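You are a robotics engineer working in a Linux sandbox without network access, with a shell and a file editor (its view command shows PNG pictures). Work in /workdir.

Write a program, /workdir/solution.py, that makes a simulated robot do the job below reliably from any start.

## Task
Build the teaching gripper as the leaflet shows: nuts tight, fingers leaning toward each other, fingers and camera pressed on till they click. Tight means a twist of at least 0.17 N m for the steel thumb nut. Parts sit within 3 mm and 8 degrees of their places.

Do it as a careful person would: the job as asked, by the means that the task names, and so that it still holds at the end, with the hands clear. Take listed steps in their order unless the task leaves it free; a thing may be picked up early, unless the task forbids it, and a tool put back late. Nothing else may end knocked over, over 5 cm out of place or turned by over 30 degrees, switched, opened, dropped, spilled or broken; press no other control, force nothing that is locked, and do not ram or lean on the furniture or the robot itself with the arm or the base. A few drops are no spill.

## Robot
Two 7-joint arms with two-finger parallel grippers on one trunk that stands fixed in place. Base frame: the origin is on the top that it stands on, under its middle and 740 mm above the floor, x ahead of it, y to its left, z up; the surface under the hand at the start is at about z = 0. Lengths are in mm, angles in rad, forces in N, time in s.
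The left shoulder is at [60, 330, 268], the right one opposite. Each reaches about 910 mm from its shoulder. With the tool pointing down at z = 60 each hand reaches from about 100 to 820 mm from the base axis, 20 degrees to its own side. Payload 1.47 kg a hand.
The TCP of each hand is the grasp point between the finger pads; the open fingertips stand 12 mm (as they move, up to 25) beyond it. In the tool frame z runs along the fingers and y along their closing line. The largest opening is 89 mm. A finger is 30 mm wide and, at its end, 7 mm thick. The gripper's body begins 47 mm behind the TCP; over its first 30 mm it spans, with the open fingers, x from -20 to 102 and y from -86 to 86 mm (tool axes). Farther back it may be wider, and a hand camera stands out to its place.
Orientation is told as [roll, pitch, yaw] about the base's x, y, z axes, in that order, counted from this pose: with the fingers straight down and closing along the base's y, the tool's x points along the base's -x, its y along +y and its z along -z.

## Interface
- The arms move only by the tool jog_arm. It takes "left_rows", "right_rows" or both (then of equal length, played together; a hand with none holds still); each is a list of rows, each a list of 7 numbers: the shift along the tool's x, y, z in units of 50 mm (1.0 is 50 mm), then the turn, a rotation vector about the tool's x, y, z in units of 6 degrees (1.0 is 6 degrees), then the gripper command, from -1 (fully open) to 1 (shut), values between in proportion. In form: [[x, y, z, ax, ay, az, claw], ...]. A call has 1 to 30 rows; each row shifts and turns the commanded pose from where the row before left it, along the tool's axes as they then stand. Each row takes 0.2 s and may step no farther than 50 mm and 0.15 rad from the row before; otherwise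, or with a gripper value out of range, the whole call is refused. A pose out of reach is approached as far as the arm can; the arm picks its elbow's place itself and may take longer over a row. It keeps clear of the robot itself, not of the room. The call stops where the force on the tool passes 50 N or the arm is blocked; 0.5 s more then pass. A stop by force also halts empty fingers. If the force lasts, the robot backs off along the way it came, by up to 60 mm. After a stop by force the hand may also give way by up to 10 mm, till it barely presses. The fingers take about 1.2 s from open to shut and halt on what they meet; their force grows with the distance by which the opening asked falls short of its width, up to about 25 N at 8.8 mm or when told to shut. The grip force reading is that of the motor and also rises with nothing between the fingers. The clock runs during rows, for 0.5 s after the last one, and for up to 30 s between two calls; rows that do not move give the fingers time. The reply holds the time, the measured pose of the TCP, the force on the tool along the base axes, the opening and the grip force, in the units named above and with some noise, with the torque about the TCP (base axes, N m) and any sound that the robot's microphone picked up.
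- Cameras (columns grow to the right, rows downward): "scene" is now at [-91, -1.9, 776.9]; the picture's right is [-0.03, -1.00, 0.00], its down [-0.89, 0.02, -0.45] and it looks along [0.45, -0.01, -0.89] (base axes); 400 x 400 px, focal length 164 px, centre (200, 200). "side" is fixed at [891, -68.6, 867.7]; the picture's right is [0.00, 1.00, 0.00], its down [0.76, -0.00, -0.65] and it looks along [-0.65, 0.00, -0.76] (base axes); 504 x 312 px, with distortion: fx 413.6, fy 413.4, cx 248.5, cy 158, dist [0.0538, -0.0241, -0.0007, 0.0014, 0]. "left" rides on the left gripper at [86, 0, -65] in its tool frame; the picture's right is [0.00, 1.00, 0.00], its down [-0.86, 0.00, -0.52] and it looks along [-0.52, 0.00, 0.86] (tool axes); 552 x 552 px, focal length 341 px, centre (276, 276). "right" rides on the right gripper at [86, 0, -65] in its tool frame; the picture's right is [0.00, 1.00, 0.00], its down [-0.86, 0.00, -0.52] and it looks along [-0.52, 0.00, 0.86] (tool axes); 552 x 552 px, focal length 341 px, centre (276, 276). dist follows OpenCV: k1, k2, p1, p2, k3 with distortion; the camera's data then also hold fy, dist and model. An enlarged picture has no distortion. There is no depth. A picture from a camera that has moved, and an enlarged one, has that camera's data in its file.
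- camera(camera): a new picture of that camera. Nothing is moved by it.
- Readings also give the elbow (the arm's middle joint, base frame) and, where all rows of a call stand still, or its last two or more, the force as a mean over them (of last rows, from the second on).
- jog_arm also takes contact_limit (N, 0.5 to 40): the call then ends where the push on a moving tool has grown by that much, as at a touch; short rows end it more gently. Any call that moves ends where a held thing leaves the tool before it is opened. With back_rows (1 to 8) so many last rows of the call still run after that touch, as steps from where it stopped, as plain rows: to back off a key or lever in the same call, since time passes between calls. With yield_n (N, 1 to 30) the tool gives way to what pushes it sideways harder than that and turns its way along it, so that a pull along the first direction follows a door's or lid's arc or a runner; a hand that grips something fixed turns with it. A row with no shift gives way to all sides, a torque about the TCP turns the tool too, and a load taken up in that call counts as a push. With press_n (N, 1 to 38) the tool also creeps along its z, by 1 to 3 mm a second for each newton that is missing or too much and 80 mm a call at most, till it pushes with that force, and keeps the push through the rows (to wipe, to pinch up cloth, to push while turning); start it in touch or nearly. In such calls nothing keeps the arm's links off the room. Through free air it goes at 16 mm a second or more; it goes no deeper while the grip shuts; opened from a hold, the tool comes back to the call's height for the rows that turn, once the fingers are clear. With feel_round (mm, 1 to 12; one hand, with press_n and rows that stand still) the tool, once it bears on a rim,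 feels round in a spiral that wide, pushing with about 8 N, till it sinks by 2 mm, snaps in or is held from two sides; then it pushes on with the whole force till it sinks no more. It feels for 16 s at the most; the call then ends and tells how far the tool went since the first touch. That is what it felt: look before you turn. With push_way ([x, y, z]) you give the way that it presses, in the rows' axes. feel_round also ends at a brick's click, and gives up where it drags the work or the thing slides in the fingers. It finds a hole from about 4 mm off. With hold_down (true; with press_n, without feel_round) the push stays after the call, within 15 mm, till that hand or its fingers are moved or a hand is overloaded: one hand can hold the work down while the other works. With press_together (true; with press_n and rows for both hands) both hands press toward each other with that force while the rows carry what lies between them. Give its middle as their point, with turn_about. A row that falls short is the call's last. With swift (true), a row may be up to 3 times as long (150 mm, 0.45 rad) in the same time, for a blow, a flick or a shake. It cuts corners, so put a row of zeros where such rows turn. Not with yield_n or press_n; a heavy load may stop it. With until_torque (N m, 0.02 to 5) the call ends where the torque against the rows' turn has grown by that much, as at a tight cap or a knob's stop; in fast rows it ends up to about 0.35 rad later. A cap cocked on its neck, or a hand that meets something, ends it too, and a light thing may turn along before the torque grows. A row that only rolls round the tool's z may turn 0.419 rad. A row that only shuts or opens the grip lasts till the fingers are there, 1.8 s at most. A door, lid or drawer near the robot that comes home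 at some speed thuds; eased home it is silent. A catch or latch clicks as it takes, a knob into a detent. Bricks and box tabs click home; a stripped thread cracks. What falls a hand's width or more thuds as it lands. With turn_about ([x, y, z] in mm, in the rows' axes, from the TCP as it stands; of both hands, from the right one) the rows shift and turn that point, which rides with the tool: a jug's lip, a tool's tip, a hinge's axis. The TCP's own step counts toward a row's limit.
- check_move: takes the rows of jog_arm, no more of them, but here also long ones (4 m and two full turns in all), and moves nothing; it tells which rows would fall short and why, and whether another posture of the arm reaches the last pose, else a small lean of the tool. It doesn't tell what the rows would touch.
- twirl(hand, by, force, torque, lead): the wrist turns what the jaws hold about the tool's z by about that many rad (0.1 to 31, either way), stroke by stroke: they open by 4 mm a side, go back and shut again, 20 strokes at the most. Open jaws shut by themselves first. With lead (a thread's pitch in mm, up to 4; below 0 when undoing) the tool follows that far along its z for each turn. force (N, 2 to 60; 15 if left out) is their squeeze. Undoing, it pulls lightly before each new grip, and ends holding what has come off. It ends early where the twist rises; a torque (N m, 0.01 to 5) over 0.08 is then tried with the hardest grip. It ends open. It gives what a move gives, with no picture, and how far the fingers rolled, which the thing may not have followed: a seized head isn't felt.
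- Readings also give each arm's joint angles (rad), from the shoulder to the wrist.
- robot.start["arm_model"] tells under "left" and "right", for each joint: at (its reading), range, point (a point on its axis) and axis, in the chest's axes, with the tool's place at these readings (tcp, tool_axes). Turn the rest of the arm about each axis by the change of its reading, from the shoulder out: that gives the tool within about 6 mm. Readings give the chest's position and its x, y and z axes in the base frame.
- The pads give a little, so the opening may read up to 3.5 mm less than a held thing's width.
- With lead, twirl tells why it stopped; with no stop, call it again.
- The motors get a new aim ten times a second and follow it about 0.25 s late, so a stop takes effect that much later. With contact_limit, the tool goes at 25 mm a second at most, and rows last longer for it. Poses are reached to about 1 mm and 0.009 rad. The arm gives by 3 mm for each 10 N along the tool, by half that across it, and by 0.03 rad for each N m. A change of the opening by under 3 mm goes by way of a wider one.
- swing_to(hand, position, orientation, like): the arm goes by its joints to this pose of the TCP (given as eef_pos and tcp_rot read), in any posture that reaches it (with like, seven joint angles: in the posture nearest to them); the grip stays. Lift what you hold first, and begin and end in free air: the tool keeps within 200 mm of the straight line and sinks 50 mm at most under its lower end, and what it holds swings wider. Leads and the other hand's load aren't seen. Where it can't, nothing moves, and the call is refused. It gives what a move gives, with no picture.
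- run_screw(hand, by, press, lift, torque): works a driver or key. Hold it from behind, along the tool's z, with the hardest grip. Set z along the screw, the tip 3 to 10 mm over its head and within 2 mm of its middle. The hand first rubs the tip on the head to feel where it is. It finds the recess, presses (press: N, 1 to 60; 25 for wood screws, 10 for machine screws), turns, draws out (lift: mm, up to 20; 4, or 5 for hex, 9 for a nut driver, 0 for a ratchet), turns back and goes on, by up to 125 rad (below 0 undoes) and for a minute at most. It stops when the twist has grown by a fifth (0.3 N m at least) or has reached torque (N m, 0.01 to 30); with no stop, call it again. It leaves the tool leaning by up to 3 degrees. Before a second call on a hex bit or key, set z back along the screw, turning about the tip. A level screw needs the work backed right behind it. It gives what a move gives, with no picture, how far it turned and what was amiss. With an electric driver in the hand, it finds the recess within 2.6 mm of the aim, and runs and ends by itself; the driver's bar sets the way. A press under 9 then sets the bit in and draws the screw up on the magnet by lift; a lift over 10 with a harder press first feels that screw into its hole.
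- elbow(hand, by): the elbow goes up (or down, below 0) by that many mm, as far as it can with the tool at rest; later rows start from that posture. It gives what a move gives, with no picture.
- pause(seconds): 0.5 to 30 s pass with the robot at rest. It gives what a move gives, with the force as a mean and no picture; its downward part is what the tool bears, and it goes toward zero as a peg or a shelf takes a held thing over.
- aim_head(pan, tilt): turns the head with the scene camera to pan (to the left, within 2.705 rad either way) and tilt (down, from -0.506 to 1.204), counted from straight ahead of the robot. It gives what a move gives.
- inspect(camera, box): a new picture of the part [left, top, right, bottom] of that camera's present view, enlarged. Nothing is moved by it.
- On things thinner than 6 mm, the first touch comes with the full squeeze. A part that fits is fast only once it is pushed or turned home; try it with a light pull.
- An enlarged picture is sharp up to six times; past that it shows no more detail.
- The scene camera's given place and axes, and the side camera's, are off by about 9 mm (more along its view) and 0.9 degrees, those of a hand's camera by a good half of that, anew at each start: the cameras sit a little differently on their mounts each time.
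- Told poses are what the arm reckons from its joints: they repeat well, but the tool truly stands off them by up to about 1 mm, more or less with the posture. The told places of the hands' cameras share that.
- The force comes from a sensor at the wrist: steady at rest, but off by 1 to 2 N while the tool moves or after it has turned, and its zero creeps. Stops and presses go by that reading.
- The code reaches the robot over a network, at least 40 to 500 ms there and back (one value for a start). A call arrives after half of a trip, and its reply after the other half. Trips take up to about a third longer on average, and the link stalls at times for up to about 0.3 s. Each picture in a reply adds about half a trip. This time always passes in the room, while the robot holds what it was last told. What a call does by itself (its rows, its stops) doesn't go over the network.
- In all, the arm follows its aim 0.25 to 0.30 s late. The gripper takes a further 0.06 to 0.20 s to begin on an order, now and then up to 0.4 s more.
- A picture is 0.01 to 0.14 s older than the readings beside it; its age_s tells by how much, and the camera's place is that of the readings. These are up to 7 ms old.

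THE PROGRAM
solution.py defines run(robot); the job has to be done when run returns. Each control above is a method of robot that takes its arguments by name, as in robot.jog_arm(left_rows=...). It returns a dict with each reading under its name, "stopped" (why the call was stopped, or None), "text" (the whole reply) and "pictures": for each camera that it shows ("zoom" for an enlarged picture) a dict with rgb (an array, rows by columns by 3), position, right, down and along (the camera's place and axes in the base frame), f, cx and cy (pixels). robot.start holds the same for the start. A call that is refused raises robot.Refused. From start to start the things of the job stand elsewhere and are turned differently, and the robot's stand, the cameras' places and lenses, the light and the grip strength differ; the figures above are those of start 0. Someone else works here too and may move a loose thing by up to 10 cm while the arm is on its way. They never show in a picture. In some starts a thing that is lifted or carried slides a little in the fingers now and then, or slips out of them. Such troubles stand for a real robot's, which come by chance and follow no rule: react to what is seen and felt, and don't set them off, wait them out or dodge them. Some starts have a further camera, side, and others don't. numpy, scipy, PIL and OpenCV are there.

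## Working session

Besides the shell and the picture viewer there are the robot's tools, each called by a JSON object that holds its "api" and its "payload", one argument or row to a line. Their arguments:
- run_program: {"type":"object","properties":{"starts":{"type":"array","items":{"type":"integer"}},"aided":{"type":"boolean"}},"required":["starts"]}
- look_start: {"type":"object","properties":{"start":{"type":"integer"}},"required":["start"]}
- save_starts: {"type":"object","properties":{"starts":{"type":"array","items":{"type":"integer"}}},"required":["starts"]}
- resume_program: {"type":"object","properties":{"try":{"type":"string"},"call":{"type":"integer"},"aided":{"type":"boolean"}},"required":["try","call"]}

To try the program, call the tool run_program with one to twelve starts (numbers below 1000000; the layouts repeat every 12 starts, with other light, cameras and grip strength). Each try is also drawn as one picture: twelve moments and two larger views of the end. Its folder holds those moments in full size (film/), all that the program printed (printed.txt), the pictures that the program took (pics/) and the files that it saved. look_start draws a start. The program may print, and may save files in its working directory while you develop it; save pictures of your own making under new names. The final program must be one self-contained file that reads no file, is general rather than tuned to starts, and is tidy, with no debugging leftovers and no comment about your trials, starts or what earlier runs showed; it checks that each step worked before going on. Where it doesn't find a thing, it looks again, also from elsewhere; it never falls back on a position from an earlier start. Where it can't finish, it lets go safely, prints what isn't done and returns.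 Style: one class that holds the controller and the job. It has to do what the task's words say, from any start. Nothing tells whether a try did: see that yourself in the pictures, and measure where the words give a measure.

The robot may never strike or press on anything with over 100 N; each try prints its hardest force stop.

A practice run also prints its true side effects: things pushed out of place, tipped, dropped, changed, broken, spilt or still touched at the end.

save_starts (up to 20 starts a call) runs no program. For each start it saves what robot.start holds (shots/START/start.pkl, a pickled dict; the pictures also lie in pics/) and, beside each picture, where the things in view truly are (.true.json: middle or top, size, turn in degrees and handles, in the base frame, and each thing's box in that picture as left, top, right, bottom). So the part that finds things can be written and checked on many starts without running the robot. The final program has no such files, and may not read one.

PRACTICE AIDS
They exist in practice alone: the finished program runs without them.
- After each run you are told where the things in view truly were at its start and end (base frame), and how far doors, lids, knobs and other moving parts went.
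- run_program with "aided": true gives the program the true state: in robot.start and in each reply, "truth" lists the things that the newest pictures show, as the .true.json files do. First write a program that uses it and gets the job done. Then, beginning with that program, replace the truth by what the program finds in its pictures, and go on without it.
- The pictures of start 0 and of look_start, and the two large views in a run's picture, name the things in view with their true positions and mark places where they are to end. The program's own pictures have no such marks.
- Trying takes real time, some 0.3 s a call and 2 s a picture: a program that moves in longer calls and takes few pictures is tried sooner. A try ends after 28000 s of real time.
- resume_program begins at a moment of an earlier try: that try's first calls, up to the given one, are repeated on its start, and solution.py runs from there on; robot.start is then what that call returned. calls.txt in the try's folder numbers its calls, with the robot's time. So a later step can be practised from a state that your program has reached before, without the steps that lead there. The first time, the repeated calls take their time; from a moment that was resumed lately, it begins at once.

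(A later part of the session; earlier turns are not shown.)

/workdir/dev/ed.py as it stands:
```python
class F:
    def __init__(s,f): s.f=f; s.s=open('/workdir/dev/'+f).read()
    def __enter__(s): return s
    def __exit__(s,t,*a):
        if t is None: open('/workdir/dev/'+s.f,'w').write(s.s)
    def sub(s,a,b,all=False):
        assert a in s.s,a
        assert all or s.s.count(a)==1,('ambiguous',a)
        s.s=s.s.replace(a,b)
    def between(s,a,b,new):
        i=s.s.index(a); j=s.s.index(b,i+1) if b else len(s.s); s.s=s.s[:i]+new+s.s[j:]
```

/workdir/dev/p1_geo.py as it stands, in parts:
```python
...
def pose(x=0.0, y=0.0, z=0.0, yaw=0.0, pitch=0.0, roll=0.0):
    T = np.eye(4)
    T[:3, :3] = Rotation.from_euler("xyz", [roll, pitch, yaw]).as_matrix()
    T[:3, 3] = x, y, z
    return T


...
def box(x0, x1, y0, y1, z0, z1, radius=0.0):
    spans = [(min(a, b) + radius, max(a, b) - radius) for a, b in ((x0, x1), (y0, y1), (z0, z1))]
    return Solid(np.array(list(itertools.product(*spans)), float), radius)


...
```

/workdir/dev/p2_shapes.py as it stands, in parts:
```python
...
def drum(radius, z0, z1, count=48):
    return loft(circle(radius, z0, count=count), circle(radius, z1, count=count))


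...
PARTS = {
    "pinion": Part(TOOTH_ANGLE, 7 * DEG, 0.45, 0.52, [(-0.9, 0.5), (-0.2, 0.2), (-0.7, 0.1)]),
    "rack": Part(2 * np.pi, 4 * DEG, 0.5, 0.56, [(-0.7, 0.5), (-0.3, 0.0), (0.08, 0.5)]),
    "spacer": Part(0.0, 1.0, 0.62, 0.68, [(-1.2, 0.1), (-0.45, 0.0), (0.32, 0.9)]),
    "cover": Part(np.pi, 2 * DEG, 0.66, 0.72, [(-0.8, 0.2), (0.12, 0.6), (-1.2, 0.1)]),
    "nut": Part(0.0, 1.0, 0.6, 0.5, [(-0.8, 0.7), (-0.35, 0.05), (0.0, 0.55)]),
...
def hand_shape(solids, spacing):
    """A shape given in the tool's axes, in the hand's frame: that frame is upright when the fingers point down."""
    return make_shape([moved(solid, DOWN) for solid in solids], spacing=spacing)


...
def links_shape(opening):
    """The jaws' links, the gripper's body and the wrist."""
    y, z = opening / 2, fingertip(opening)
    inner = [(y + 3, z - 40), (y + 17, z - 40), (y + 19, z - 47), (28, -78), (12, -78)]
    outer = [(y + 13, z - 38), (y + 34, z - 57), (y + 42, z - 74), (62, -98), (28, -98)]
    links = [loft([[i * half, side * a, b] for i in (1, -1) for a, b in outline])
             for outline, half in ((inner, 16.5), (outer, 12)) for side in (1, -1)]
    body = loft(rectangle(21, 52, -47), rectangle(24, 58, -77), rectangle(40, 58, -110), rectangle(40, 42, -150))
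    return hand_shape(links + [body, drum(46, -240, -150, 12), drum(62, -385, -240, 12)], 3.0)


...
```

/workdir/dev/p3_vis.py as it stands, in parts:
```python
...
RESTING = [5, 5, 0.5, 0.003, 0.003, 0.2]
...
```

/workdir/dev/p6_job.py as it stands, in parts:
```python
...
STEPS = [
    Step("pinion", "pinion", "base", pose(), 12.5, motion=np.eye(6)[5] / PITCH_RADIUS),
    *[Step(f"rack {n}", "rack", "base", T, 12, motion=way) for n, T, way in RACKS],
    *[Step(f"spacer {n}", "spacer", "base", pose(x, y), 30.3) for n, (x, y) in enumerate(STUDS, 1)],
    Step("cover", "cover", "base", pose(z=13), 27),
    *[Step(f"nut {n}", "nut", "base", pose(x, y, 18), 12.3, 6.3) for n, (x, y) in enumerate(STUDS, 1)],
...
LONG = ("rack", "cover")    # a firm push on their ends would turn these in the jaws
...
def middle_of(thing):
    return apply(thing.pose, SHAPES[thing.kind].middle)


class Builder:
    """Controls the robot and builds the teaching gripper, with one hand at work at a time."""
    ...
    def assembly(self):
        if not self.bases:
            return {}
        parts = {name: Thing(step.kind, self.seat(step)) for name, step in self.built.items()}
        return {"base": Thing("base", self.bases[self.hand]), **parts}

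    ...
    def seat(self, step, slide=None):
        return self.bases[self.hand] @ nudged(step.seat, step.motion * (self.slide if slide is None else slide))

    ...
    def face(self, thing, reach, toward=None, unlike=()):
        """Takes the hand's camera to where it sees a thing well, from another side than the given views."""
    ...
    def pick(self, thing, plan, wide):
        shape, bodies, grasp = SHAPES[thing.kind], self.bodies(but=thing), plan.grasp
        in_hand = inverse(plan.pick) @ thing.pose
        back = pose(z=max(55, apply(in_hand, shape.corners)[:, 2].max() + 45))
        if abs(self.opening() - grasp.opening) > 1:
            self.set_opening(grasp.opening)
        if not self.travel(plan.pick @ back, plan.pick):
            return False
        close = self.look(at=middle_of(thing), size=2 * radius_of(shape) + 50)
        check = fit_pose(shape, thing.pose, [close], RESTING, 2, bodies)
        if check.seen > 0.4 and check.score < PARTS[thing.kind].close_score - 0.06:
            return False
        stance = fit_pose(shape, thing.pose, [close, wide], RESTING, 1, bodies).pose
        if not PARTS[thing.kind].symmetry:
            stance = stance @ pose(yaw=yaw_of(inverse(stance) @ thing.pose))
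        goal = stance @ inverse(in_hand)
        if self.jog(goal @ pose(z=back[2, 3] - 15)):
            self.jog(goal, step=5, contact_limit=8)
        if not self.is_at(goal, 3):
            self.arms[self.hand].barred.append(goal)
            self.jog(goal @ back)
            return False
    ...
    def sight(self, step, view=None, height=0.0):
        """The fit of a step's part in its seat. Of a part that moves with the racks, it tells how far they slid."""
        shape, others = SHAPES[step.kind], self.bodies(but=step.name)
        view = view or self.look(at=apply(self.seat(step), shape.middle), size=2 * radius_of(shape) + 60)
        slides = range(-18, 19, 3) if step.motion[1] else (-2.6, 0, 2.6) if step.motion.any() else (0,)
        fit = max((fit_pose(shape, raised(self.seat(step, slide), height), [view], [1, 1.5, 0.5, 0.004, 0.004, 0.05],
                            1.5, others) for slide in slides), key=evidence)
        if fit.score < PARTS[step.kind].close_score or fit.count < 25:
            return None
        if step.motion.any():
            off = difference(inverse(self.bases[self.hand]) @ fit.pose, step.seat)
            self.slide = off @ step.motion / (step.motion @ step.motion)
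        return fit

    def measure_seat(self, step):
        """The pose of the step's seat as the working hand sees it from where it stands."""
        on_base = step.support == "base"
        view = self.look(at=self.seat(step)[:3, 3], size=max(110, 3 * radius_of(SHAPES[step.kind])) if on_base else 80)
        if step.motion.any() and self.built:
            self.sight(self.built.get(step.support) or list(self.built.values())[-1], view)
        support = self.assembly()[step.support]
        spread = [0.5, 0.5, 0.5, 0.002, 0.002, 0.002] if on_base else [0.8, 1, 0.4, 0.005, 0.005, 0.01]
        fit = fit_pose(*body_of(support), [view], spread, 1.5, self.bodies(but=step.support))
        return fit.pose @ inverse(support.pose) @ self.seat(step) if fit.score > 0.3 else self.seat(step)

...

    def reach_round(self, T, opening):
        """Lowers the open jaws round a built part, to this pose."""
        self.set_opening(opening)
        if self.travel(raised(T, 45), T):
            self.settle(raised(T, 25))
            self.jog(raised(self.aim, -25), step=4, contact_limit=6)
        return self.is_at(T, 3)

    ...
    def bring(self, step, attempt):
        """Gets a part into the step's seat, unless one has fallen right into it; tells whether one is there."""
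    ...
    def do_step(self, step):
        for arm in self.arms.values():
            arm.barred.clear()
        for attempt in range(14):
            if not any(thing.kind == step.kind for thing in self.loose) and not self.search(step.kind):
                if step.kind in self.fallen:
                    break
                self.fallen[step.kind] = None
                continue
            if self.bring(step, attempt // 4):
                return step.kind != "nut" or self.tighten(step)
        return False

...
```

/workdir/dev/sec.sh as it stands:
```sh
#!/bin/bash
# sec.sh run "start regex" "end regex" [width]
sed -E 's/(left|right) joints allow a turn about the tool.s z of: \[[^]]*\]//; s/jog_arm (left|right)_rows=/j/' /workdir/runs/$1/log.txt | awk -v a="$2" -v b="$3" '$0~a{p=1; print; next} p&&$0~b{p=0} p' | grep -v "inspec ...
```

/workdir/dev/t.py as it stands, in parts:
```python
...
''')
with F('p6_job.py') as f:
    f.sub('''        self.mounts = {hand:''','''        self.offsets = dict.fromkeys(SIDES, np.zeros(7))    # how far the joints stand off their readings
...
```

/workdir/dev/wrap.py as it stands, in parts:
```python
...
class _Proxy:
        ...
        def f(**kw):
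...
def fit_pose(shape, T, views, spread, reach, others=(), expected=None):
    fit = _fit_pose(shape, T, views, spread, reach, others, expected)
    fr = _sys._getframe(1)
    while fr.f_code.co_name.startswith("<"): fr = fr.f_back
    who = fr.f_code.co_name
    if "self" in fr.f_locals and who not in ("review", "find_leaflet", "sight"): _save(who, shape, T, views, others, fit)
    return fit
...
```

View /workdir/pics/a.png

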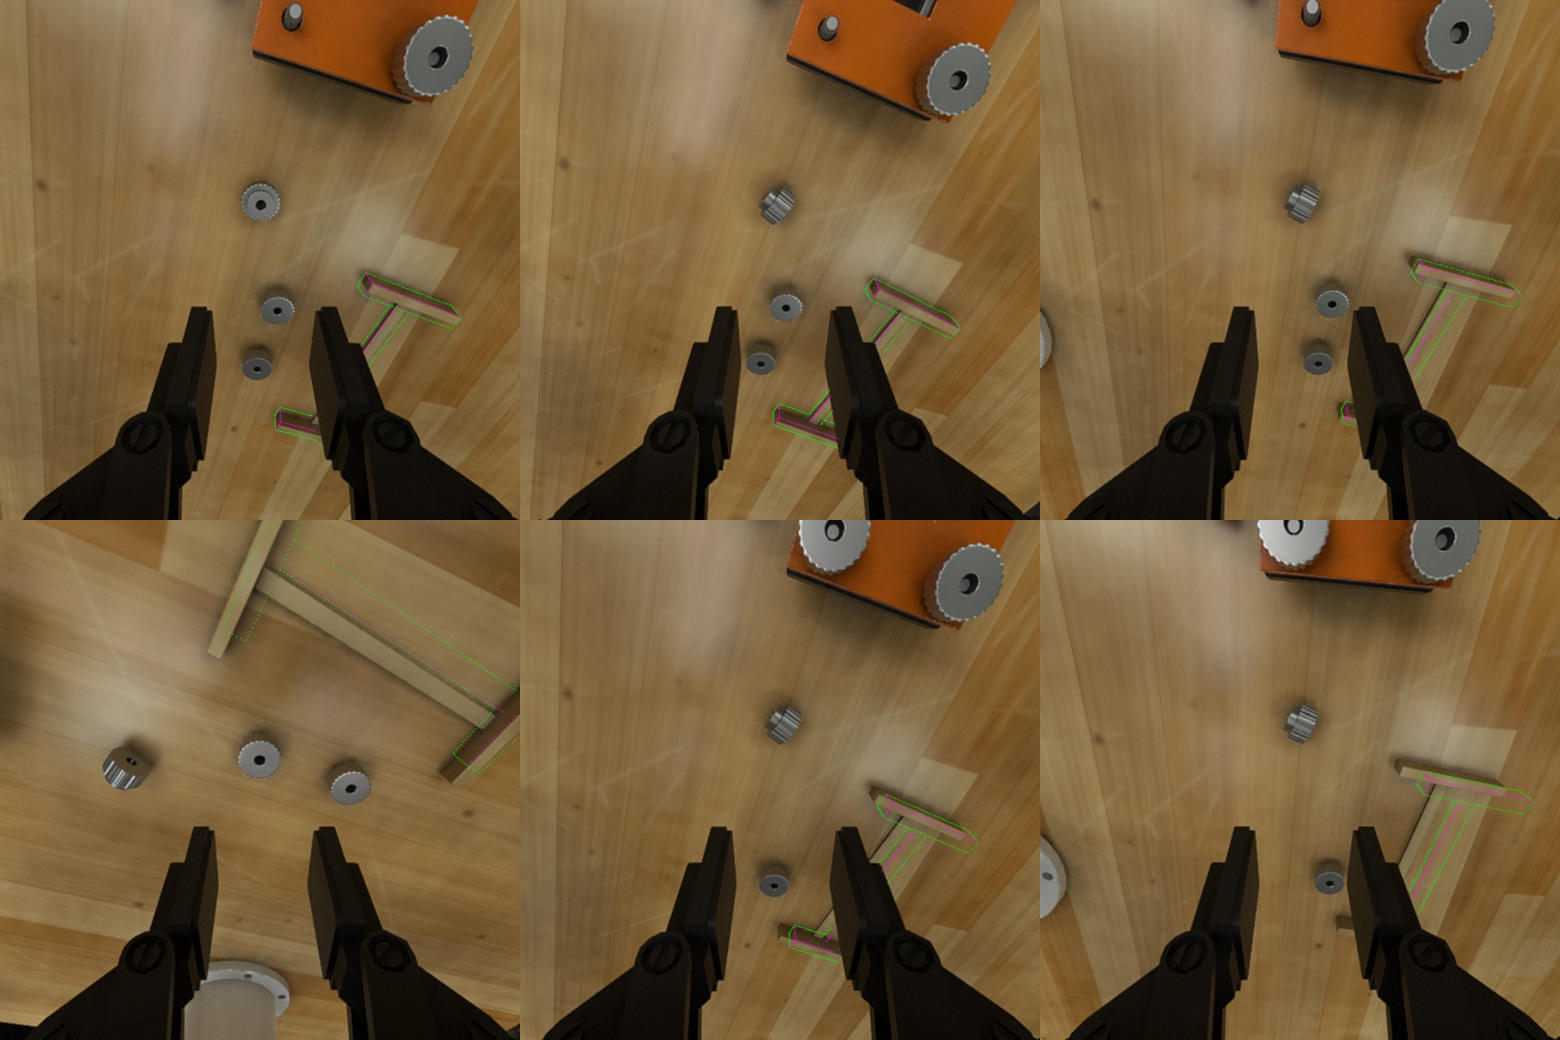

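```bash
cd /workdir/dev && python - <<'EOF'
from ed import F
with F('p2_shapes.py') as f:
    f.sub('''    return hand_shape(links + [body, drum(46, -240, -150, 12), drum(62, -385, -240, 12)], 3.0)''',
'''    bulge, wrist = box(-55, 0, -40, 40, -130, -84), [drum(46, -240, -150, 12), drum(62, -385, -240, 12)]
    return hand_shape([*links, body, bulge, *wrist], 3.0)''')
with F('p6_job.py') as f:
    f.sub('''            self.sight(self.built.get(step.support) or list(self.built.values())[-1], view)''',
'''            self.sight(self.built.get(step.support, STEPS[0]), view)''')
    f.sub('''        check = fit_pose(shape, thing.pose, [close], RESTING, 2, bodies)
        if check.seen > 0.4 and check.score < PARTS[thing.kind].close_score - 0.06:
            return False
        stance = fit_pose(shape, thing.pose, [close, wide], RESTING, 1, bodies).pose
''','''        stance = max((fit_pose(shape, thing.pose @ pose(y=along), [close, wide], RESTING, 1, bodies)
                      for along in (range(-12, 13, 2) if thing.kind in LONG else [0])), key=evidence).pose
        check = fit_pose(shape, stance, [close], RESTING, 2, bodies)
        if check.seen > 0.4 and check.score < PARTS[thing.kind].close_score - 0.06:
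            return False
''')
    f.sub('''    def reach_round(self, T, opening):''','''    def racks_agree(self):
        """Checks that both racks stand equally far out. If the second is a tooth off, it counts as loose again."""
        first, second = (self.assembly()[name] for name in ("rack 1", "rack 2"))
        slide = self.slide
        if not (self.face(first, 200) and self.sight(self.built["rack 1"])) or abs(self.slide - slide) < 4:
            return True
        del self.built["rack 2"]
        self.loose.append(second)
        self.fallen["rack"] = middle_of(second)
        return False

    def reach_round(self, T, opening):''')
    f.sub('''            if self.bring(step, attempt // 4):''','''            if self.bring(step, attempt // 4) and (step.name != "rack 2" or self.racks_agree()):''')
with F('wrap.py') as f:
    f.sub('''    while fr.f_code.co_name.startswith("<"): fr = fr.f_back
''','''    if fr.f_locals.get("along"): return fit
    while fr.f_code.co_name.startswith("<"): fr = fr.f_back
''')
EOF
cat mk.py x_drop.py | head -70; ls ../runs/021_start84/state_*; grep -n "do_step rack 2" -B3 ../runs/021_start84/log.txt | cut -c1-100
```

```text
"""mk.py [final] | [extra.py] [state.pkl]"""
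import sys,glob,base64,zlib,re
src=''.join(open(f).read() for f in sorted(glob.glob('/workdir/dev/p[0-9]_*.py')))
if 'final' not in sys.argv:
    res=None
    for a in sys.argv[1:]:
        if a.endswith('.pkl'): res=(int(re.search(r'state_(\d+)',a)[1]),base64.b64encode(zlib.compress(open(a,'rb').read())).decode())
    src+=open('/workdir/dev/wrap.py').read()+'\nRESUME = %r\n'%(res,)
    for a in sys.argv[1:]:
        if a.endswith('.py'): src+=open(a).read()
compile(src,'solution.py','exec')
open('/workdir/solution.py','w').write(src)

_D = {"rng": None, "left": None, "done": set()}
def HOOK(b, kw):
    """dev only: opens the jaws once for each kind of part while it is carried"""
    key = b.hand + "_rows"; rows = kw[key]
    if _D["rng"] is None: _D["rng"] = np.random.default_rng(int(abs(b.mounts["left"][0, 3]) * 1e6) % 99991)
    if KINDS is None: globals()["KINDS"] = set(_D["rng"].choice(list(PARTS), 3, replace=False))
    if not b.held or b.held.kind in _D["done"] or b.held.kind not in KINDS or len(kw) > 1:
        if not b.held: _D["left"] = None
        return kw
    if _D["left"] is None: _D["left"] = _D["rng"].uniform(40, 420)
    for i, row in enumerate(rows):
        _D["left"] -= 50 * np.linalg.norm(row[:3])
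        if _D["left"] < 0:
            _D["done"].add(b.held.kind); _log("INJECT", b.held.kind)
            wide = 1 - 2 * min(b.width + 5, WIDEST) / WIDEST
            b.robot._r.jog_arm(**{key: rows[:i + 1] + [r[:6] + [wide] for r in (rows[i + 1:i + 4] or [[0.] * 6])][:29 - i]}); _N["call"] += 1
            b.robot._r.jog_arm(**{key: [[0.] * 6 + [wide]] * 2}); _N["call"] += 1
            _D["stop"] = True
            return {key: [[0.] * 6 + [1.]] * 2}
    return kw
_call = Builder.call
def _call2(self, control, **a):
    r = _call(self, control, **a)
    if _D.pop("stop", None): r = dict(r, stopped="the held thing left the tool")
    return r
Builder.call = _call2
KINDS = None
../runs/021_start84/state_0072.pkl
../runs/021_start84/state_0098.pkl
../runs/021_start84/state_0124.pkl
../runs/021_start84/state_0154.pkl
../runs/021_start84/state_0182.pkl
../runs/021_start84/state_0185.pkl
../runs/021_start84/state_0192.pkl
../runs/021_start84/state_0221.pkl
../runs/021_start84/state_0248.pkl
../runs/021_start84/state_0277.pkl
../runs/021_start84/state_0303.pkl
../runs/021_start84/state_0337.pkl
../runs/021_start84/state_0375.pkl
../runs/021_start84/state_0410.pkl
../runs/021_start84/state_0458.pkl
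../runs/021_start84/state_0487.pkl
../runs/021_start84/state_0512.pkl
../runs/021_start84/state_0542.pkl
../runs/021_start84/state_0567.pkl
253-      <place True cpu 4
254-    <bring True cpu 8
255-  <do_step True cpu 8
256:  >do_step rack 2
```

```bash
cd /workdir/dev && cat > x_mesh.py <<'EOF'

_ms = Builder.measure_seat
_once = []
def _ms2(self, step):
    T = _ms(self, step)
    if step.name == "rack 2" and not _once:
        _once.append(1); self.slide -= 7.85; return self.seat(step)
    return T
Builder.measure_seat = _ms2
def MAIN(b):
    return b.do_step(STEPS[2])
EOF
python mk.py x_mesh.py ../runs/021_start84/state_0124.pkl
```

```text
(no output)
```

{"api": "resume_program", "payload": {
  "try": "021_start84",
  "call": 124,
  "aided": true
}}

```text
start 84: the program ran to its end; ended at 1654 s after 557 calls; force stops 0; side effects: none; picture: runs/022_start84/film.png
truly, at the start (base frame, mm): brass pinion middle [236.0, 118.0, 6.0], turned -108.0 degrees; toothed rack middle [250.0, 276.0, 20.0], turned -101.0 degrees; toothed rack middle [338.0, 283.0, 20.0], turned -75.0 degrees; spacer middle [219.0, -90.0, 7.0], turned -117.0 degrees; spacer middle [120.0, -188.0, 7.0], turned -117.0 degrees; spacer middle [397.0, -124.0, 7.0], turned -89.0 degrees; spacer middle [207.0, -229.0, 7.0], turned -99.0 degrees; slotted cover middle [469.0, -313.0, 19.0], turned -93.0 degrees; rubber tip middle [210.0, 5.0, 12.0], turned -77.0 degrees; steel thumb nut middle [187.0, -294.0, 8.0], turned -122.0 degrees; steel thumb nut middle [194.0, -372.0, 8.0], turned -90.0 degrees; steel thumb nut middle [318.0, -266.0, 8.0], turned -79.0 degrees; steel thumb nut middle [275.0, -332.0, 8.0], turned -117.0 degrees; gripper finger middle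 [370.0, 154.0, 34.0], turned -64.0 degrees; gripper finger middle [415.0, 276.0, 34.0], turned -88.0 degrees; wrist camera middle [398.0, 94.0, 15.0], turned -13.0 degrees
truly, at the end (base frame, mm): brass pinion middle [330.0, 0.0, 51.0], turned -39.0 degrees; toothed rack middle [317.0, -21.0, 65.0], turned -90.0 degrees; toothed rack middle [343.0, 14.0, 65.0], turned 90.0 degrees; spacer middle [219.0, -90.0, 7.0], turned -117.0 degrees; spacer middle [120.0, -188.0, 7.0], turned -117.0 degrees; spacer middle [397.0, -124.0, 7.0], turned -89.0 degrees; spacer middle [207.0, -229.0, 7.0], turned -99.0 degrees; slotted cover middle [469.0, -313.0, 19.0], turned -93.0 degrees; rubber tip middle [263.0, 14.0, 12.0], turned -63.0 degrees; rubber tip middle [210.0, 5.0, 12.0], turned -77.0 degrees; steel thumb nut middle [187.0, -294.0, 8.0], turned -122.0 degrees; steel thumb nut middle [194.0, -372.0, 8.0], turned -90.0 degrees; steel thumb nut middle [318.0, -266.0, 8.0], turned -79.0 degrees; steel thumb nut middle [275.0, -332.0, 8.0], turned -117.0 degrees; gripper finger middle [370.0, 154.0, 34.0], turned -64.0 degrees; gripper finger middle [415.0, 276.0, 34.0], turned -88.0 degrees
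undone: False
built 2 t 1654.1 calls 681 cpu 400
```

```bash
cd /workdir/dev && ./sec.sh 022_start84 ">place rack 2" "xxxx" 200 | grep -v "^#.* j[0-9]* t\|^<face\|^>face\|^truth" | head -50
```

```text
>place rack 2 Plan(2.3 left g[-4.0 0.0 35.4 0.0 0.0 0.0] w16 pick[356.2 251.3 35.4 0.0 -0.0 15.3] place[334.5 49.2 80.2 0.0 0.0 -180.0])
>measure_seat rack 2
FIT3 sight pinion Fit([330.7 -0.5 45.0 -0.0 0.0 -0.6] sc 0.80 seen 0.18 n 93) moved [ 0.17 -0.13  0.19] [-0.    0.03 -0.6 ]
FIT4 measure_seat base Fit([330.5 -0.3 45.2 -0.0 -0.0 0.0] sc 0.76 seen 0.40 n 500) moved [-0.05  0.08  0.33] [-0.03  0.01 -0.01]
<measure_seat [330.5 49.6 45.2 0.0 0.0 -180.0] 
>measure_held
FIT5 held_fit rack Fit([3.6 0.0 -36.7 -0.0 -0.4 -0.4] sc 0.75 seen 0.88 n 486) moved [0.37 0.02 0.19] [-0.01 -0.49 -0.44]
>settle [333.9 41.7 96.6 0.0 0.5 -179.5]
#145 j8 contact_limit=10 t349 [333.4, 41.6, 97.2] [   0.     0.5 -179.6] F[-0.2, 0.0, -0.2] M[0.0, -0.02, 0.01] op 16.0 gf 21.8 
>insert rack 2 [333.9 41.7 81.6 0.0 0.5 -179.5]
#147 j21 contact_limit=3 t355 [333.9, 42.0, 82.5] [   0.     0.5 -179.6] F[0.0, 0.0, 0.1] M[-0.02, 0.01, 0.0] op 16.0 gf 22.0   STOP:row 16 : touch
>measure_held
FIT6 held_fit rack Fit([3.4 -0.0 -36.5 0.0 -0.4 -0.5] sc 0.71 seen 0.88 n 486) moved [ 0.01 -0.04  0.24] [ 0.04 -0.47 -0.02]
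<insert True 
>release rack 2 [333.9 41.7 81.6 0.0 0.5 -179.5]
#149 j5 contact_limit=12 t358 [334.1, 50.4, 82.4] [   0.     0.5 -179.5] F[0.1, -0.2, 0.0] M[0.02, 0.0, 0.0] op 16.0 gf 21.5 
>let_go
>confirm rack 2 0.00
FIT7 sight rack Fit([330.9 50.2 45.3 0.1 0.0 -179.8] sc 0.82 seen 0.83 n 491) moved [0.38 0.53 0.46] [-0.08  0.01  0.13]
<confirm True 
<place True cpu 4
<bring True cpu 13
>racks_agree
FIT8 sight rack Fit([330.1 -56.3 45.5 0.0 0.0 0.1] sc 0.76 seen 0.89 n 645) moved [-0.42 -5.92  0.65] [0.04 0.05 0.05]
<racks_agree False 
>bring rack 2 0
>fetch rack 2 0
>plan (rack, [330.5 50.2 44.8 0.0 0.0 -180.0]) rack 2 {left,right}
<plan (Plan(2.6 right g[0.0 0.0 35.4 0.0 0.0 0.0] w16 pick[330.5 50.2 80.2 0.0 0.0 -180.0] place[330.5 55.6 80.2 0.0 0.0 -180.0]), True) 
<review None cpu 7
>examine (rack, [330.5 50.2 44.8 0.0 0.0 -180.0])
FIT9 any_way_up rack Fit([329.7 50.9 45.3 0.2 0.2 -179.6] sc 0.72 seen 0.81 n 1565) moved [-0.83  0.74  0.44] [-0.2  -0.23  0.34]
cpu 11
<examine (rack, [329.7 50.9 45.3 0.2 0.2 -179.6]) cpu 14
>plan (rack, [329.7 50.9 45.3 0.2 0.2 -179.6]) rack 2 (right)
<plan (Plan(2.5 right g[0.0 0.0 35.4 0.0 0.0 0.0] w16 pick[329.5 51.0 80.7 0.2 0.2 -179.6] place[329.5 56.5 80.2 -0.0 0.0 -179.9]), True) 
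>pick (rack, [329.7 50.9 45.3 0.2 0.2 -179.6]) Plan(2.5 right g[0.0 0.0 35.4 0.0 0.0 0.0] w16 pick[329.5 51.0 80.7 0.2 0.2 -179.6] place[329.5 56.5 80.2 -0.0 0.0 -179.9]) view
#178 elbow by=37.23797927079852 t456 [329.7, 51.0, 136.5] [   0.     0.2 -179.7] F[-0.4, 0.4, -0.2] M[-0.05, -0.07, 0.02] op 25.5 gf 0.0 
FIT10 pick rack Fit([329.7 50.8 45.4 0.2 0.2 -179.6] sc 0.82 seen 0.83 n 995) moved [ 0.07 -0.15  0.11] [ 0.03  0.02 -0.02]
FIT11 pick rack Fit([329.7 50.8 45.5 0.1 0.2 -179.7] sc 0.84 seen 0.81 n 467) moved [-0.02  0.02  0.05] [ 0.06  0.05 -0.02]
#181 j9 contact_limit=8 t462 [330.4, 50.4, 81.4] [   0.4    0.3 -179.7] F[0.4, -0.1, 1.8] M[0.0, -0.02, 0.0] op 25.8 gf 0.4 
#183 j16 contact_limit=15 t468 [330.4, 50.0, 142.3] [   0.3    0.3 -179.9] F[0.1, -0.2, -0.5] M[0.04, 0.01, -0.01] op 16.0 gf 21.9 
<pick True 
<fetch Plan(2.5 right g[0.0 0.0 35.4 0.0 0.0 0.0] w16 pick[329.5 51.0 80.7 0.2 0.2 -179.6] place[329.5 56.5 80.2 -0.0 0.0 -179.9]) cpu 28
>place rack 2 Plan(2.5 right g[0.0 0.0 35.4 0.0 0.0 0.0] w16 pick[329.5 51.0 80.7 0.2 0.2 -179.6] place[329.5 56.5 80.2 -0.0 0.0 -179.9])
#188 swing_to {'like': [0.81, 0.23, 0.16, 2.22, -0.06, 0.69, 1.0]} REFUSED it found no way there; nothing moved
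>measure_seat rack 2
FIT12 sight pinion Fit([329.1 0.7 45.0 0.0 0.0 -1.8] sc 0.79 seen 0.19 n 95) moved [-0.46  0.08  0.23] [ 0.    0.02 -1.83]
FIT13 measure_seat base Fit([329.3 0.4 45.0 -0.0 0.0 0.1] sc 0.77 seen 0.40 n 511) moved [-0.24 -0.15  0.21] [-0.01  0.01  0.02]
<measure_seat [329.3 49.9 45.0 0.0 -0.0 -179.9] 
```

```bash
cd /workdir/dev && python - <<'EOF'
from ed import F
with F('p6_job.py') as f:
    f.sub('''        slides = range(-18, 19, 3) if step.motion[1] else (-2.6, 0, 2.6) if step.motion.any() else (0,)
''','''        teeth = self.slide + np.array([-2.6, 0, 2.6])
        slides = range(-18, 19, 3) if step.motion[1] else teeth if step.motion.any() else (0,)
''')
EOF
grep -n "teeth = self" -A2 p6_job.py; python mk.py x_mesh.py ../runs/021_start84/state_0124.pkl
```

```text
624:        teeth = self.slide + np.array([-2.6, 0, 2.6])
625-        slides = range(-18, 19, 3) if step.motion[1] else teeth if step.motion.any() else (0,)
626-        fit = max((fit_pose(shape, raised(self.seat(step, slide), height), [view], [1, 1.5, 0.5, 0.004, 0.004, 0.05],
```

{"api": "resume_program", "payload": {
  "try": "021_start84",
  "call": 124,
  "aided": true
}}

```text
start 84: the program ran to its end; ended at 502 s after 79 calls; force stops 0; side effects: none; picture: runs/023_start84/film.png
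truly, at the start (base frame, mm): brass pinion middle [236.0, 118.0, 6.0], turned -108.0 degrees; toothed rack middle [250.0, 276.0, 20.0], turned -101.0 degrees; toothed rack middle [338.0, 283.0, 20.0], turned -75.0 degrees; spacer middle [219.0, -90.0, 7.0], turned -117.0 degrees; spacer middle [120.0, -188.0, 7.0], turned -117.0 degrees; spacer middle [397.0, -124.0, 7.0], turned -89.0 degrees; spacer middle [207.0, -229.0, 7.0], turned -99.0 degrees; slotted cover middle [469.0, -313.0, 19.0], turned -93.0 degrees; rubber tip middle [210.0, 5.0, 12.0], turned -77.0 degrees; steel thumb nut middle [187.0, -294.0, 8.0], turned -122.0 degrees; steel thumb nut middle [194.0, -372.0, 8.0], turned -90.0 degrees; steel thumb nut middle [318.0, -266.0, 8.0], turned -79.0 degrees; steel thumb nut middle [275.0, -332.0, 8.0], turned -117.0 degrees; gripper finger middle [370.0, 154.0, 34.0], turned -64.0 degrees; gripper finger middle [415.0, 276.0, 34.0], turned -88.0 degrees; wrist camera middle [398.0, 94.0, 15.0], turned -13.0 degrees
truly, at the end (base frame, mm): brass pinion middle [330.0, 0.0, 51.0], turned -60.0 degrees; toothed rack middle [316.0, -16.0, 65.0], turned -90.0 degrees; toothed rack middle [343.0, 14.0, 65.0], turned 90.0 degrees; spacer middle [219.0, -90.0, 7.0], turned -117.0 degrees; spacer middle [397.0, -124.0, 7.0], turned -89.0 degrees; spacer middle [207.0, -229.0, 7.0], turned -99.0 degrees; slotted cover middle [469.0, -313.0, 19.0], turned -93.0 degrees; rubber tip middle [263.0, 14.0, 12.0], turned -63.0 degrees; rubber tip middle [210.0, 5.0, 12.0], turned -77.0 degrees; steel thumb nut middle [187.0, -294.0, 8.0], turned -122.0 degrees; steel thumb nut middle [194.0, -372.0, 8.0], turned -90.0 degrees; steel thumb nut middle [318.0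, -266.0, 8.0], turned -79.0 degrees; steel thumb nut middle [275.0, -332.0, 8.0], turned -117.0 degrees; gripper finger middle [370.0, 154.0, 34.0], turned -64.0 degrees; gripper finger middle [415.0, 276.0, 34.0], turned -88.0 degrees; wrist camera middle [398.0, 94.0, 15.0], turned -13.0 degrees
undone: True
built 3 t 502.1 calls 203 cpu 45
```

```bash
cd /workdir/dev && python mk.py final && cat p1_geo.py && sed -n 1,40p p2_shapes.py && awk 'length>120{print FILENAME": "FNR": "length}' p[0-9]_*.py; wc ../solution.py
```

```text
import functools
import itertools
from collections import namedtuple

import cv2
import numpy as np
from scipy.optimize import least_squares
from scipy.spatial import ConvexHull
from scipy.spatial.transform import Rotation

DEG = np.pi / 180
UP = np.array([0.0, 0.0, 1.0])


# ---------------------------------------------------------------- poses (4 x 4 matrices, mm)

def pose(x=0.0, y=0.0, z=0.0, yaw=0.0, pitch=0.0, roll=0.0):
    T = np.eye(4)
    T[:3, :3] = Rotation.from_euler("xyz", [roll, pitch, yaw]).as_matrix()
    T[:3, 3] = x, y, z
    return T


def inverse(T):
    out = np.eye(4)
    out[:3, :3] = T[:3, :3].T
    out[:3, 3] = -T[:3, :3].T @ T[:3, 3]
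    return out


def apply(T, points):
    return np.asarray(points, float) @ T[:3, :3].T + T[:3, 3]


def nudged(T, step):
    """T shifted by step[:3] and turned about its own origin by the rotation vector step[3:]."""
    out = T.copy()
    out[:3, :3] = Rotation.from_rotvec(step[3:]).as_matrix() @ T[:3, :3]
    out[:3, 3] += step[:3]
    return out


def difference(A, B):
    """The step that nudges B onto A."""
    return np.r_[A[:3, 3] - B[:3, 3], Rotation.from_matrix(A[:3, :3] @ B[:3, :3].T).as_rotvec()]


def raised(T, by):
    return pose(z=by) @ T


def yaw_of(T):
    return np.arctan2(T[1, 0], T[0, 0])


def tilt_of(T):
    return np.arccos(np.clip(T[2, 2], -1, 1))


def wrapped(angle, period=2 * np.pi):
    return (angle + period / 2) % period - period / 2


def unit(v):
    return v / np.maximum(np.linalg.norm(v, axis=-1, keepdims=True), 1e-9)


# ---------------------------------------------------------------- shapes

Solid = namedtuple("Solid", "corners radius")
Shape = namedtuple("Shape", "planes corners middle skin points tangents faces radii sharp")


def box(x0, x1, y0, y1, z0, z1, radius=0.0):
    spans = [(min(a, b) + radius, max(a, b) - radius) for a, b in ((x0, x1), (y0, y1), (z0, z1))]
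    return Solid(np.array(list(itertools.product(*spans)), float), radius)


def loft(*outlines):
    return Solid(np.vstack(outlines), 0.0)


def rectangle(half_x, half_y, z, x=0.0, y=0.0):
    return np.array([[x + i * half_x, y + j * half_y, z] for i, j in ((1, 1), (-1, 1), (-1, -1), (1, -1))], float)


def circle(radius, z, x=0.0, y=0.0, count=32):
    a = np.arange(count) * 2 * np.pi / count
    return np.c_[x + radius * np.cos(a), y + radius * np.sin(a), np.full(count, float(z))]


def moved(solid, T):
    return Solid(apply(T, solid.corners), solid.radius)


def thinned(points, spacing):
    return points[np.unique(np.round(points / spacing), axis=0, return_index=True)[1]]


def face_points(solid, sides, spacing):
    """Points spread over the faces of a convex solid."""
    low, high = solid.corners.min(0) - solid.radius, solid.corners.max(0) + solid.radius
    grid = np.stack(np.meshgrid(*[np.linspace(a, b, 2 + int((b - a) / spacing)) for a, b in zip(low, high)]), -1)
    grid = grid.reshape(-1, 3)
    depths = grid @ sides[:, :3].T + sides[:, 3]
    depth = depths.max(1)
    return (grid - depth[:, None] * sides[depths.argmax(1), :3])[(depth < 0.01) & (depth > -0.8 * spacing)]


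def make_shape(solids, marks=(), spacing=1.0):
    """A union of convex solids, with sample points along its edges and over its skin.

    A mark is a closed outline on a face, such as a hole's rim, with that face's normal.
    """
    planes, edges, faces = [], [], []
    for number, solid in enumerate(solids):
        hull = ConvexHull(solid.corners)
        planes.append(np.unique(hull.equations.round(5) + 0.0, axis=0) - [0, 0, 0, solid.radius])
        faces.append(face_points(solid, planes[-1], 3 * spacing))
        normals = hull.equations[:, :3]
        for face, k in itertools.product(range(len(normals)), range(3)):
            other = hull.neighbors[face, k]
            if face < other and normals[face] @ normals[other] < 0.9999:
                a, b = solid.corners[np.delete(hull.simplices[face], k)]
                edges.append((a, b, normals[face], normals[other], solid.radius, number))
    rows = []
    for outline, normal in marks:
        edges += [(a, b, normal, normal, 0.0, -1) for a, b in zip(outline, np.roll(outline, 1, axis=0))]
    for a, b, first, second, radius, number in edges:
        count = max(1, round(np.linalg.norm(b - a) / spacing))
        sharp = number < 0 or first @ second < np.cos(25 * DEG)
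        rest = np.r_[unit(b - a), first, second, radius, sharp, number]
        rows += [np.r_[a + (b - a) * (i + 0.5) / count, rest] for i in range(count)]
    rows = np.array(rows)
    skin = rows[:, :3] + rows[:, 12:13] * unit(rows[:, 6:9] + rows[:, 9:12])
    free = np.ones(len(rows), bool)
    for number, sides in enumerate(planes):
        inside = (skin @ sides[:, :3].T + sides[:, 3]).max(1) < 0.05 + 0.4 * rows[:, 12]
        free &= ~inside | (rows[:, 14] == number) | (rows[:, 14] < 0)
    rows = rows[free]
    corners = np.vstack([solid.corners for solid in solids])
    return Shape(planes, corners[ConvexHull(corners).vertices], (corners.min(0) + corners.max(0)) / 2,
                 thinned(np.vstack([skin[free]] + faces), 2 * spacing), rows[:, :3], rows[:, 3:6],
                 rows[:, 6:12].reshape(-1, 2, 3), rows[:, 12], rows[:, 13] > 0)


def radius_of(shape):
    return np.linalg.norm(shape.corners - shape.middle, axis=1).max()


def lowest(shape, T):
    return apply(T, shape.corners)[:, 2].min() - shape.radii.max()


def distance(bodies, points, far=30.0):
    """About how near the points come to the bodies, up to far; below zero inside them."""
    least = far
    for shape, T in bodies:
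        local = apply(inverse(T), points)
        local = local[((local > shape.corners.min(0) - least) & (local < shape.corners.max(0) + least)).all(1)]
        for sides in shape.planes if len(local) else ():
            least = min(least, (sides[:, :3] @ local.T + sides[:, 3:]).max(0).min())
        if least < 0:
            break
    return least


def sinks_into(body, others):
    """Whether much of a body's skin lies well inside other bodies or the table."""
    points = apply(body[1], body[0].skin)
    inside = points[:, 2] < -2.5
    for shape, T in others:
        local = apply(inverse(T), points)
        for sides in shape.planes:
            inside |= (local @ sides[:, :3].T + sides[:, 3]).max(1) < -2
    return inside.mean() > 0.06


# The parts' frames are those of the built gripper: z up from the part's foot, y along the plate,
# x toward the camera's tab.

TOOTH_ANGLE = 2 * np.pi / 14
PITCH_RADIUS = 17.5
STUDS = [(27, -93), (-27, -93), (27, 93), (-27, 93)]
PLATE_HEIGHT = 45.0
THREAD_LEAD = 1.0


def tenon(half_x, half_y, z0, z1, x=0.0, y=0.0):
    return loft(rectangle(half_x, half_y, z0, x, y), rectangle(half_x, half_y, z1 - 1.5, x, y),
                rectangle(half_x - 1, half_y - 1, z1, x, y))


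def tooth(root, crest, root_width, crest_width, height):
    levels = ((0, 0.45), (1.5, 1), (height - 1.5, 1), (height, 0.45))
    return loft([[x, side * width * share, z] for z, share in levels for side in (1, -1)
                 for x, width in ((root, root_width), (crest, crest_width))])


def drum(radius, z0, z1, count=48):
    return loft(circle(radius, z0, count=count), circle(radius, z1, count=count))


def base_shape():
    rails = [box(-39.3, -34.7, -78.9, 51.8, 0, 7, 0.5), box(-34.7, -21.3, 45.8, 51.8, 0, 7, 0.5),
             box(-14.35, -8.7, 24.4, 73.8, 0, 7, 0.5), box(-14.35, 34.7, 73.8, 78.9, 0, 7, 0.5)]
    studs = [loft(circle(3, 0, x, y, 20), circle(3, 28.7, x, y, 20), circle(2, 30.3, x, y, 20)) for x, y in STUDS]
    axle = loft(circle(4, 0, count=20), circle(4, 11, count=20), circle(3, 12.5, count=20))
    return make_shape([box(-40, 40, -106, 106, -14.8, 0, 1.5), box(37, 85, -16, 16, -11.8, 0, 0.8),
                       tenon(4, 6, 0, 8, x=72.1), axle, drum(32, -35.5, -14.8), drum(54.2, -PLATE_HEIGHT, -35.5, 96)]
                      + rails + [moved(rail, pose(yaw=np.pi)) for rail in rails] + studs, spacing=1.5)


def pinion_shape():
    teeth = [moved(tooth(14, 19.9, 2.4, 0.83, 12), pose(yaw=i * TOOTH_ANGLE)) for i in range(14)]
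    return make_shape([drum(14.4, 0, 12, 56)] + teeth, [(circle(4.6, 12), UP), (circle(4.6, 0), -UP)])


p3_vis.py: 247: 123
p4_arm.py: 73: 123
p5_plan.py: 30: 122
p5_plan.py: 90: 121
p6_job.py: 297: 123
p6_job.py: 316: 126
p6_job.py: 337: 124
p6_job.py: 389: 123
p6_job.py: 434: 123
p6_job.py: 475: 121
 1880 12032 96252 ../solution.py
```

```bash
cd /workdir/dev && awk 'length>120{print FILENAME": "$0}' p[0-9]_*.py; cat > lint.py <<'EOF'
import ast,re,collections
src=open('/workdir/solution.py').read(); t=ast.parse(src)
c=collections.Counter(re.findall(r'\w+',src))
for n in ast.walk(t):
    if isinstance(n,ast.FunctionDef):
        if c[n.name]<2: print('unused def',n.name)
        st={x.id for x in ast.walk(n) if isinstance(x,ast.Name) and isinstance(x.ctx,ast.Store)}|{a.arg for a in n.args.args}
        ld={x.id for x in ast.walk(n) if isinstance(x,ast.Name) and isinstance(x.ctx,ast.Load)}
        if st-ld-{'_'}: print('unused in',n.name,st-ld-{'_'})
for n in t.body:
    if isinstance(n,ast.Assign) and c[n.targets[0].id]<2: print('unused',n.targets[0].id)
print([i+1 for i,l in enumerate(src.split('\n')) if len(l)>120], re.findall(r'\n\n\n\n+',src))
EOF
python lint.py
```

```text
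p3_vis.py:             at, thing = (carrier, carrier) if slopes is None else (nudged(carrier, slopes @ x[12:]), nudged(base, x[6:12]))
p4_arm.py:     camera, palm, flange = ((motions[:, 6] @ arm.tool @ [x, 0, z, 1])[:, :3] for x, z in ((40, -80), (0, -120), (0, -235)))
p5_plan.py:     return points if around is None else points[np.linalg.norm(points[:, :2] - around[:2], axis=1) < reach + points[:, 2]]
p5_plan.py:     finders = {hand: [hold_finder(arm, kind, poses, bodies) for poses in ([start], goals)] for hand, arm in arms.items()}
p6_job.py:         solve = functools.partial(fit_mount, sightings, self.mounts[hand], [6, 0.012], rough, [50, 50, 0.4, 6e-4, 6e-4, 1])
p6_job.py:         return [view._replace(camera=nudged(T, slopes @ self.offsets[hand]) @ self.mounts[hand]) for T, slopes, view in shots]
p6_job.py:                 self.mounts["scene"] = fit_mount(seen, pose(), [12, 0.016], self.bases[hand], np.repeat([0.1, 0.001], 3))[0]
p6_job.py:         things = [thing for thing in self.loose if thing.kind == kind and np.linalg.norm(middle_of(thing) - point) < reach]
p6_job.py:         if fit is None or fit.score < min(PARTS[thing.kind].score, PARTS[thing.kind].close_score) - 0.06 or fit.seen < 0.4:
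p6_job.py:         detours = [(4.5, [laid_at(thing.kind, pose())]), (8, [T for T in ways_to_lie(thing.kind) if T[2, 2] > up + 0.3])]
unused def wrapped
unused def run
unused def __init__
unused in find_leaflet {'self'}
[616, 851, 947, 1007, 1358, 1377, 1398, 1450, 1495, 1536] []
```

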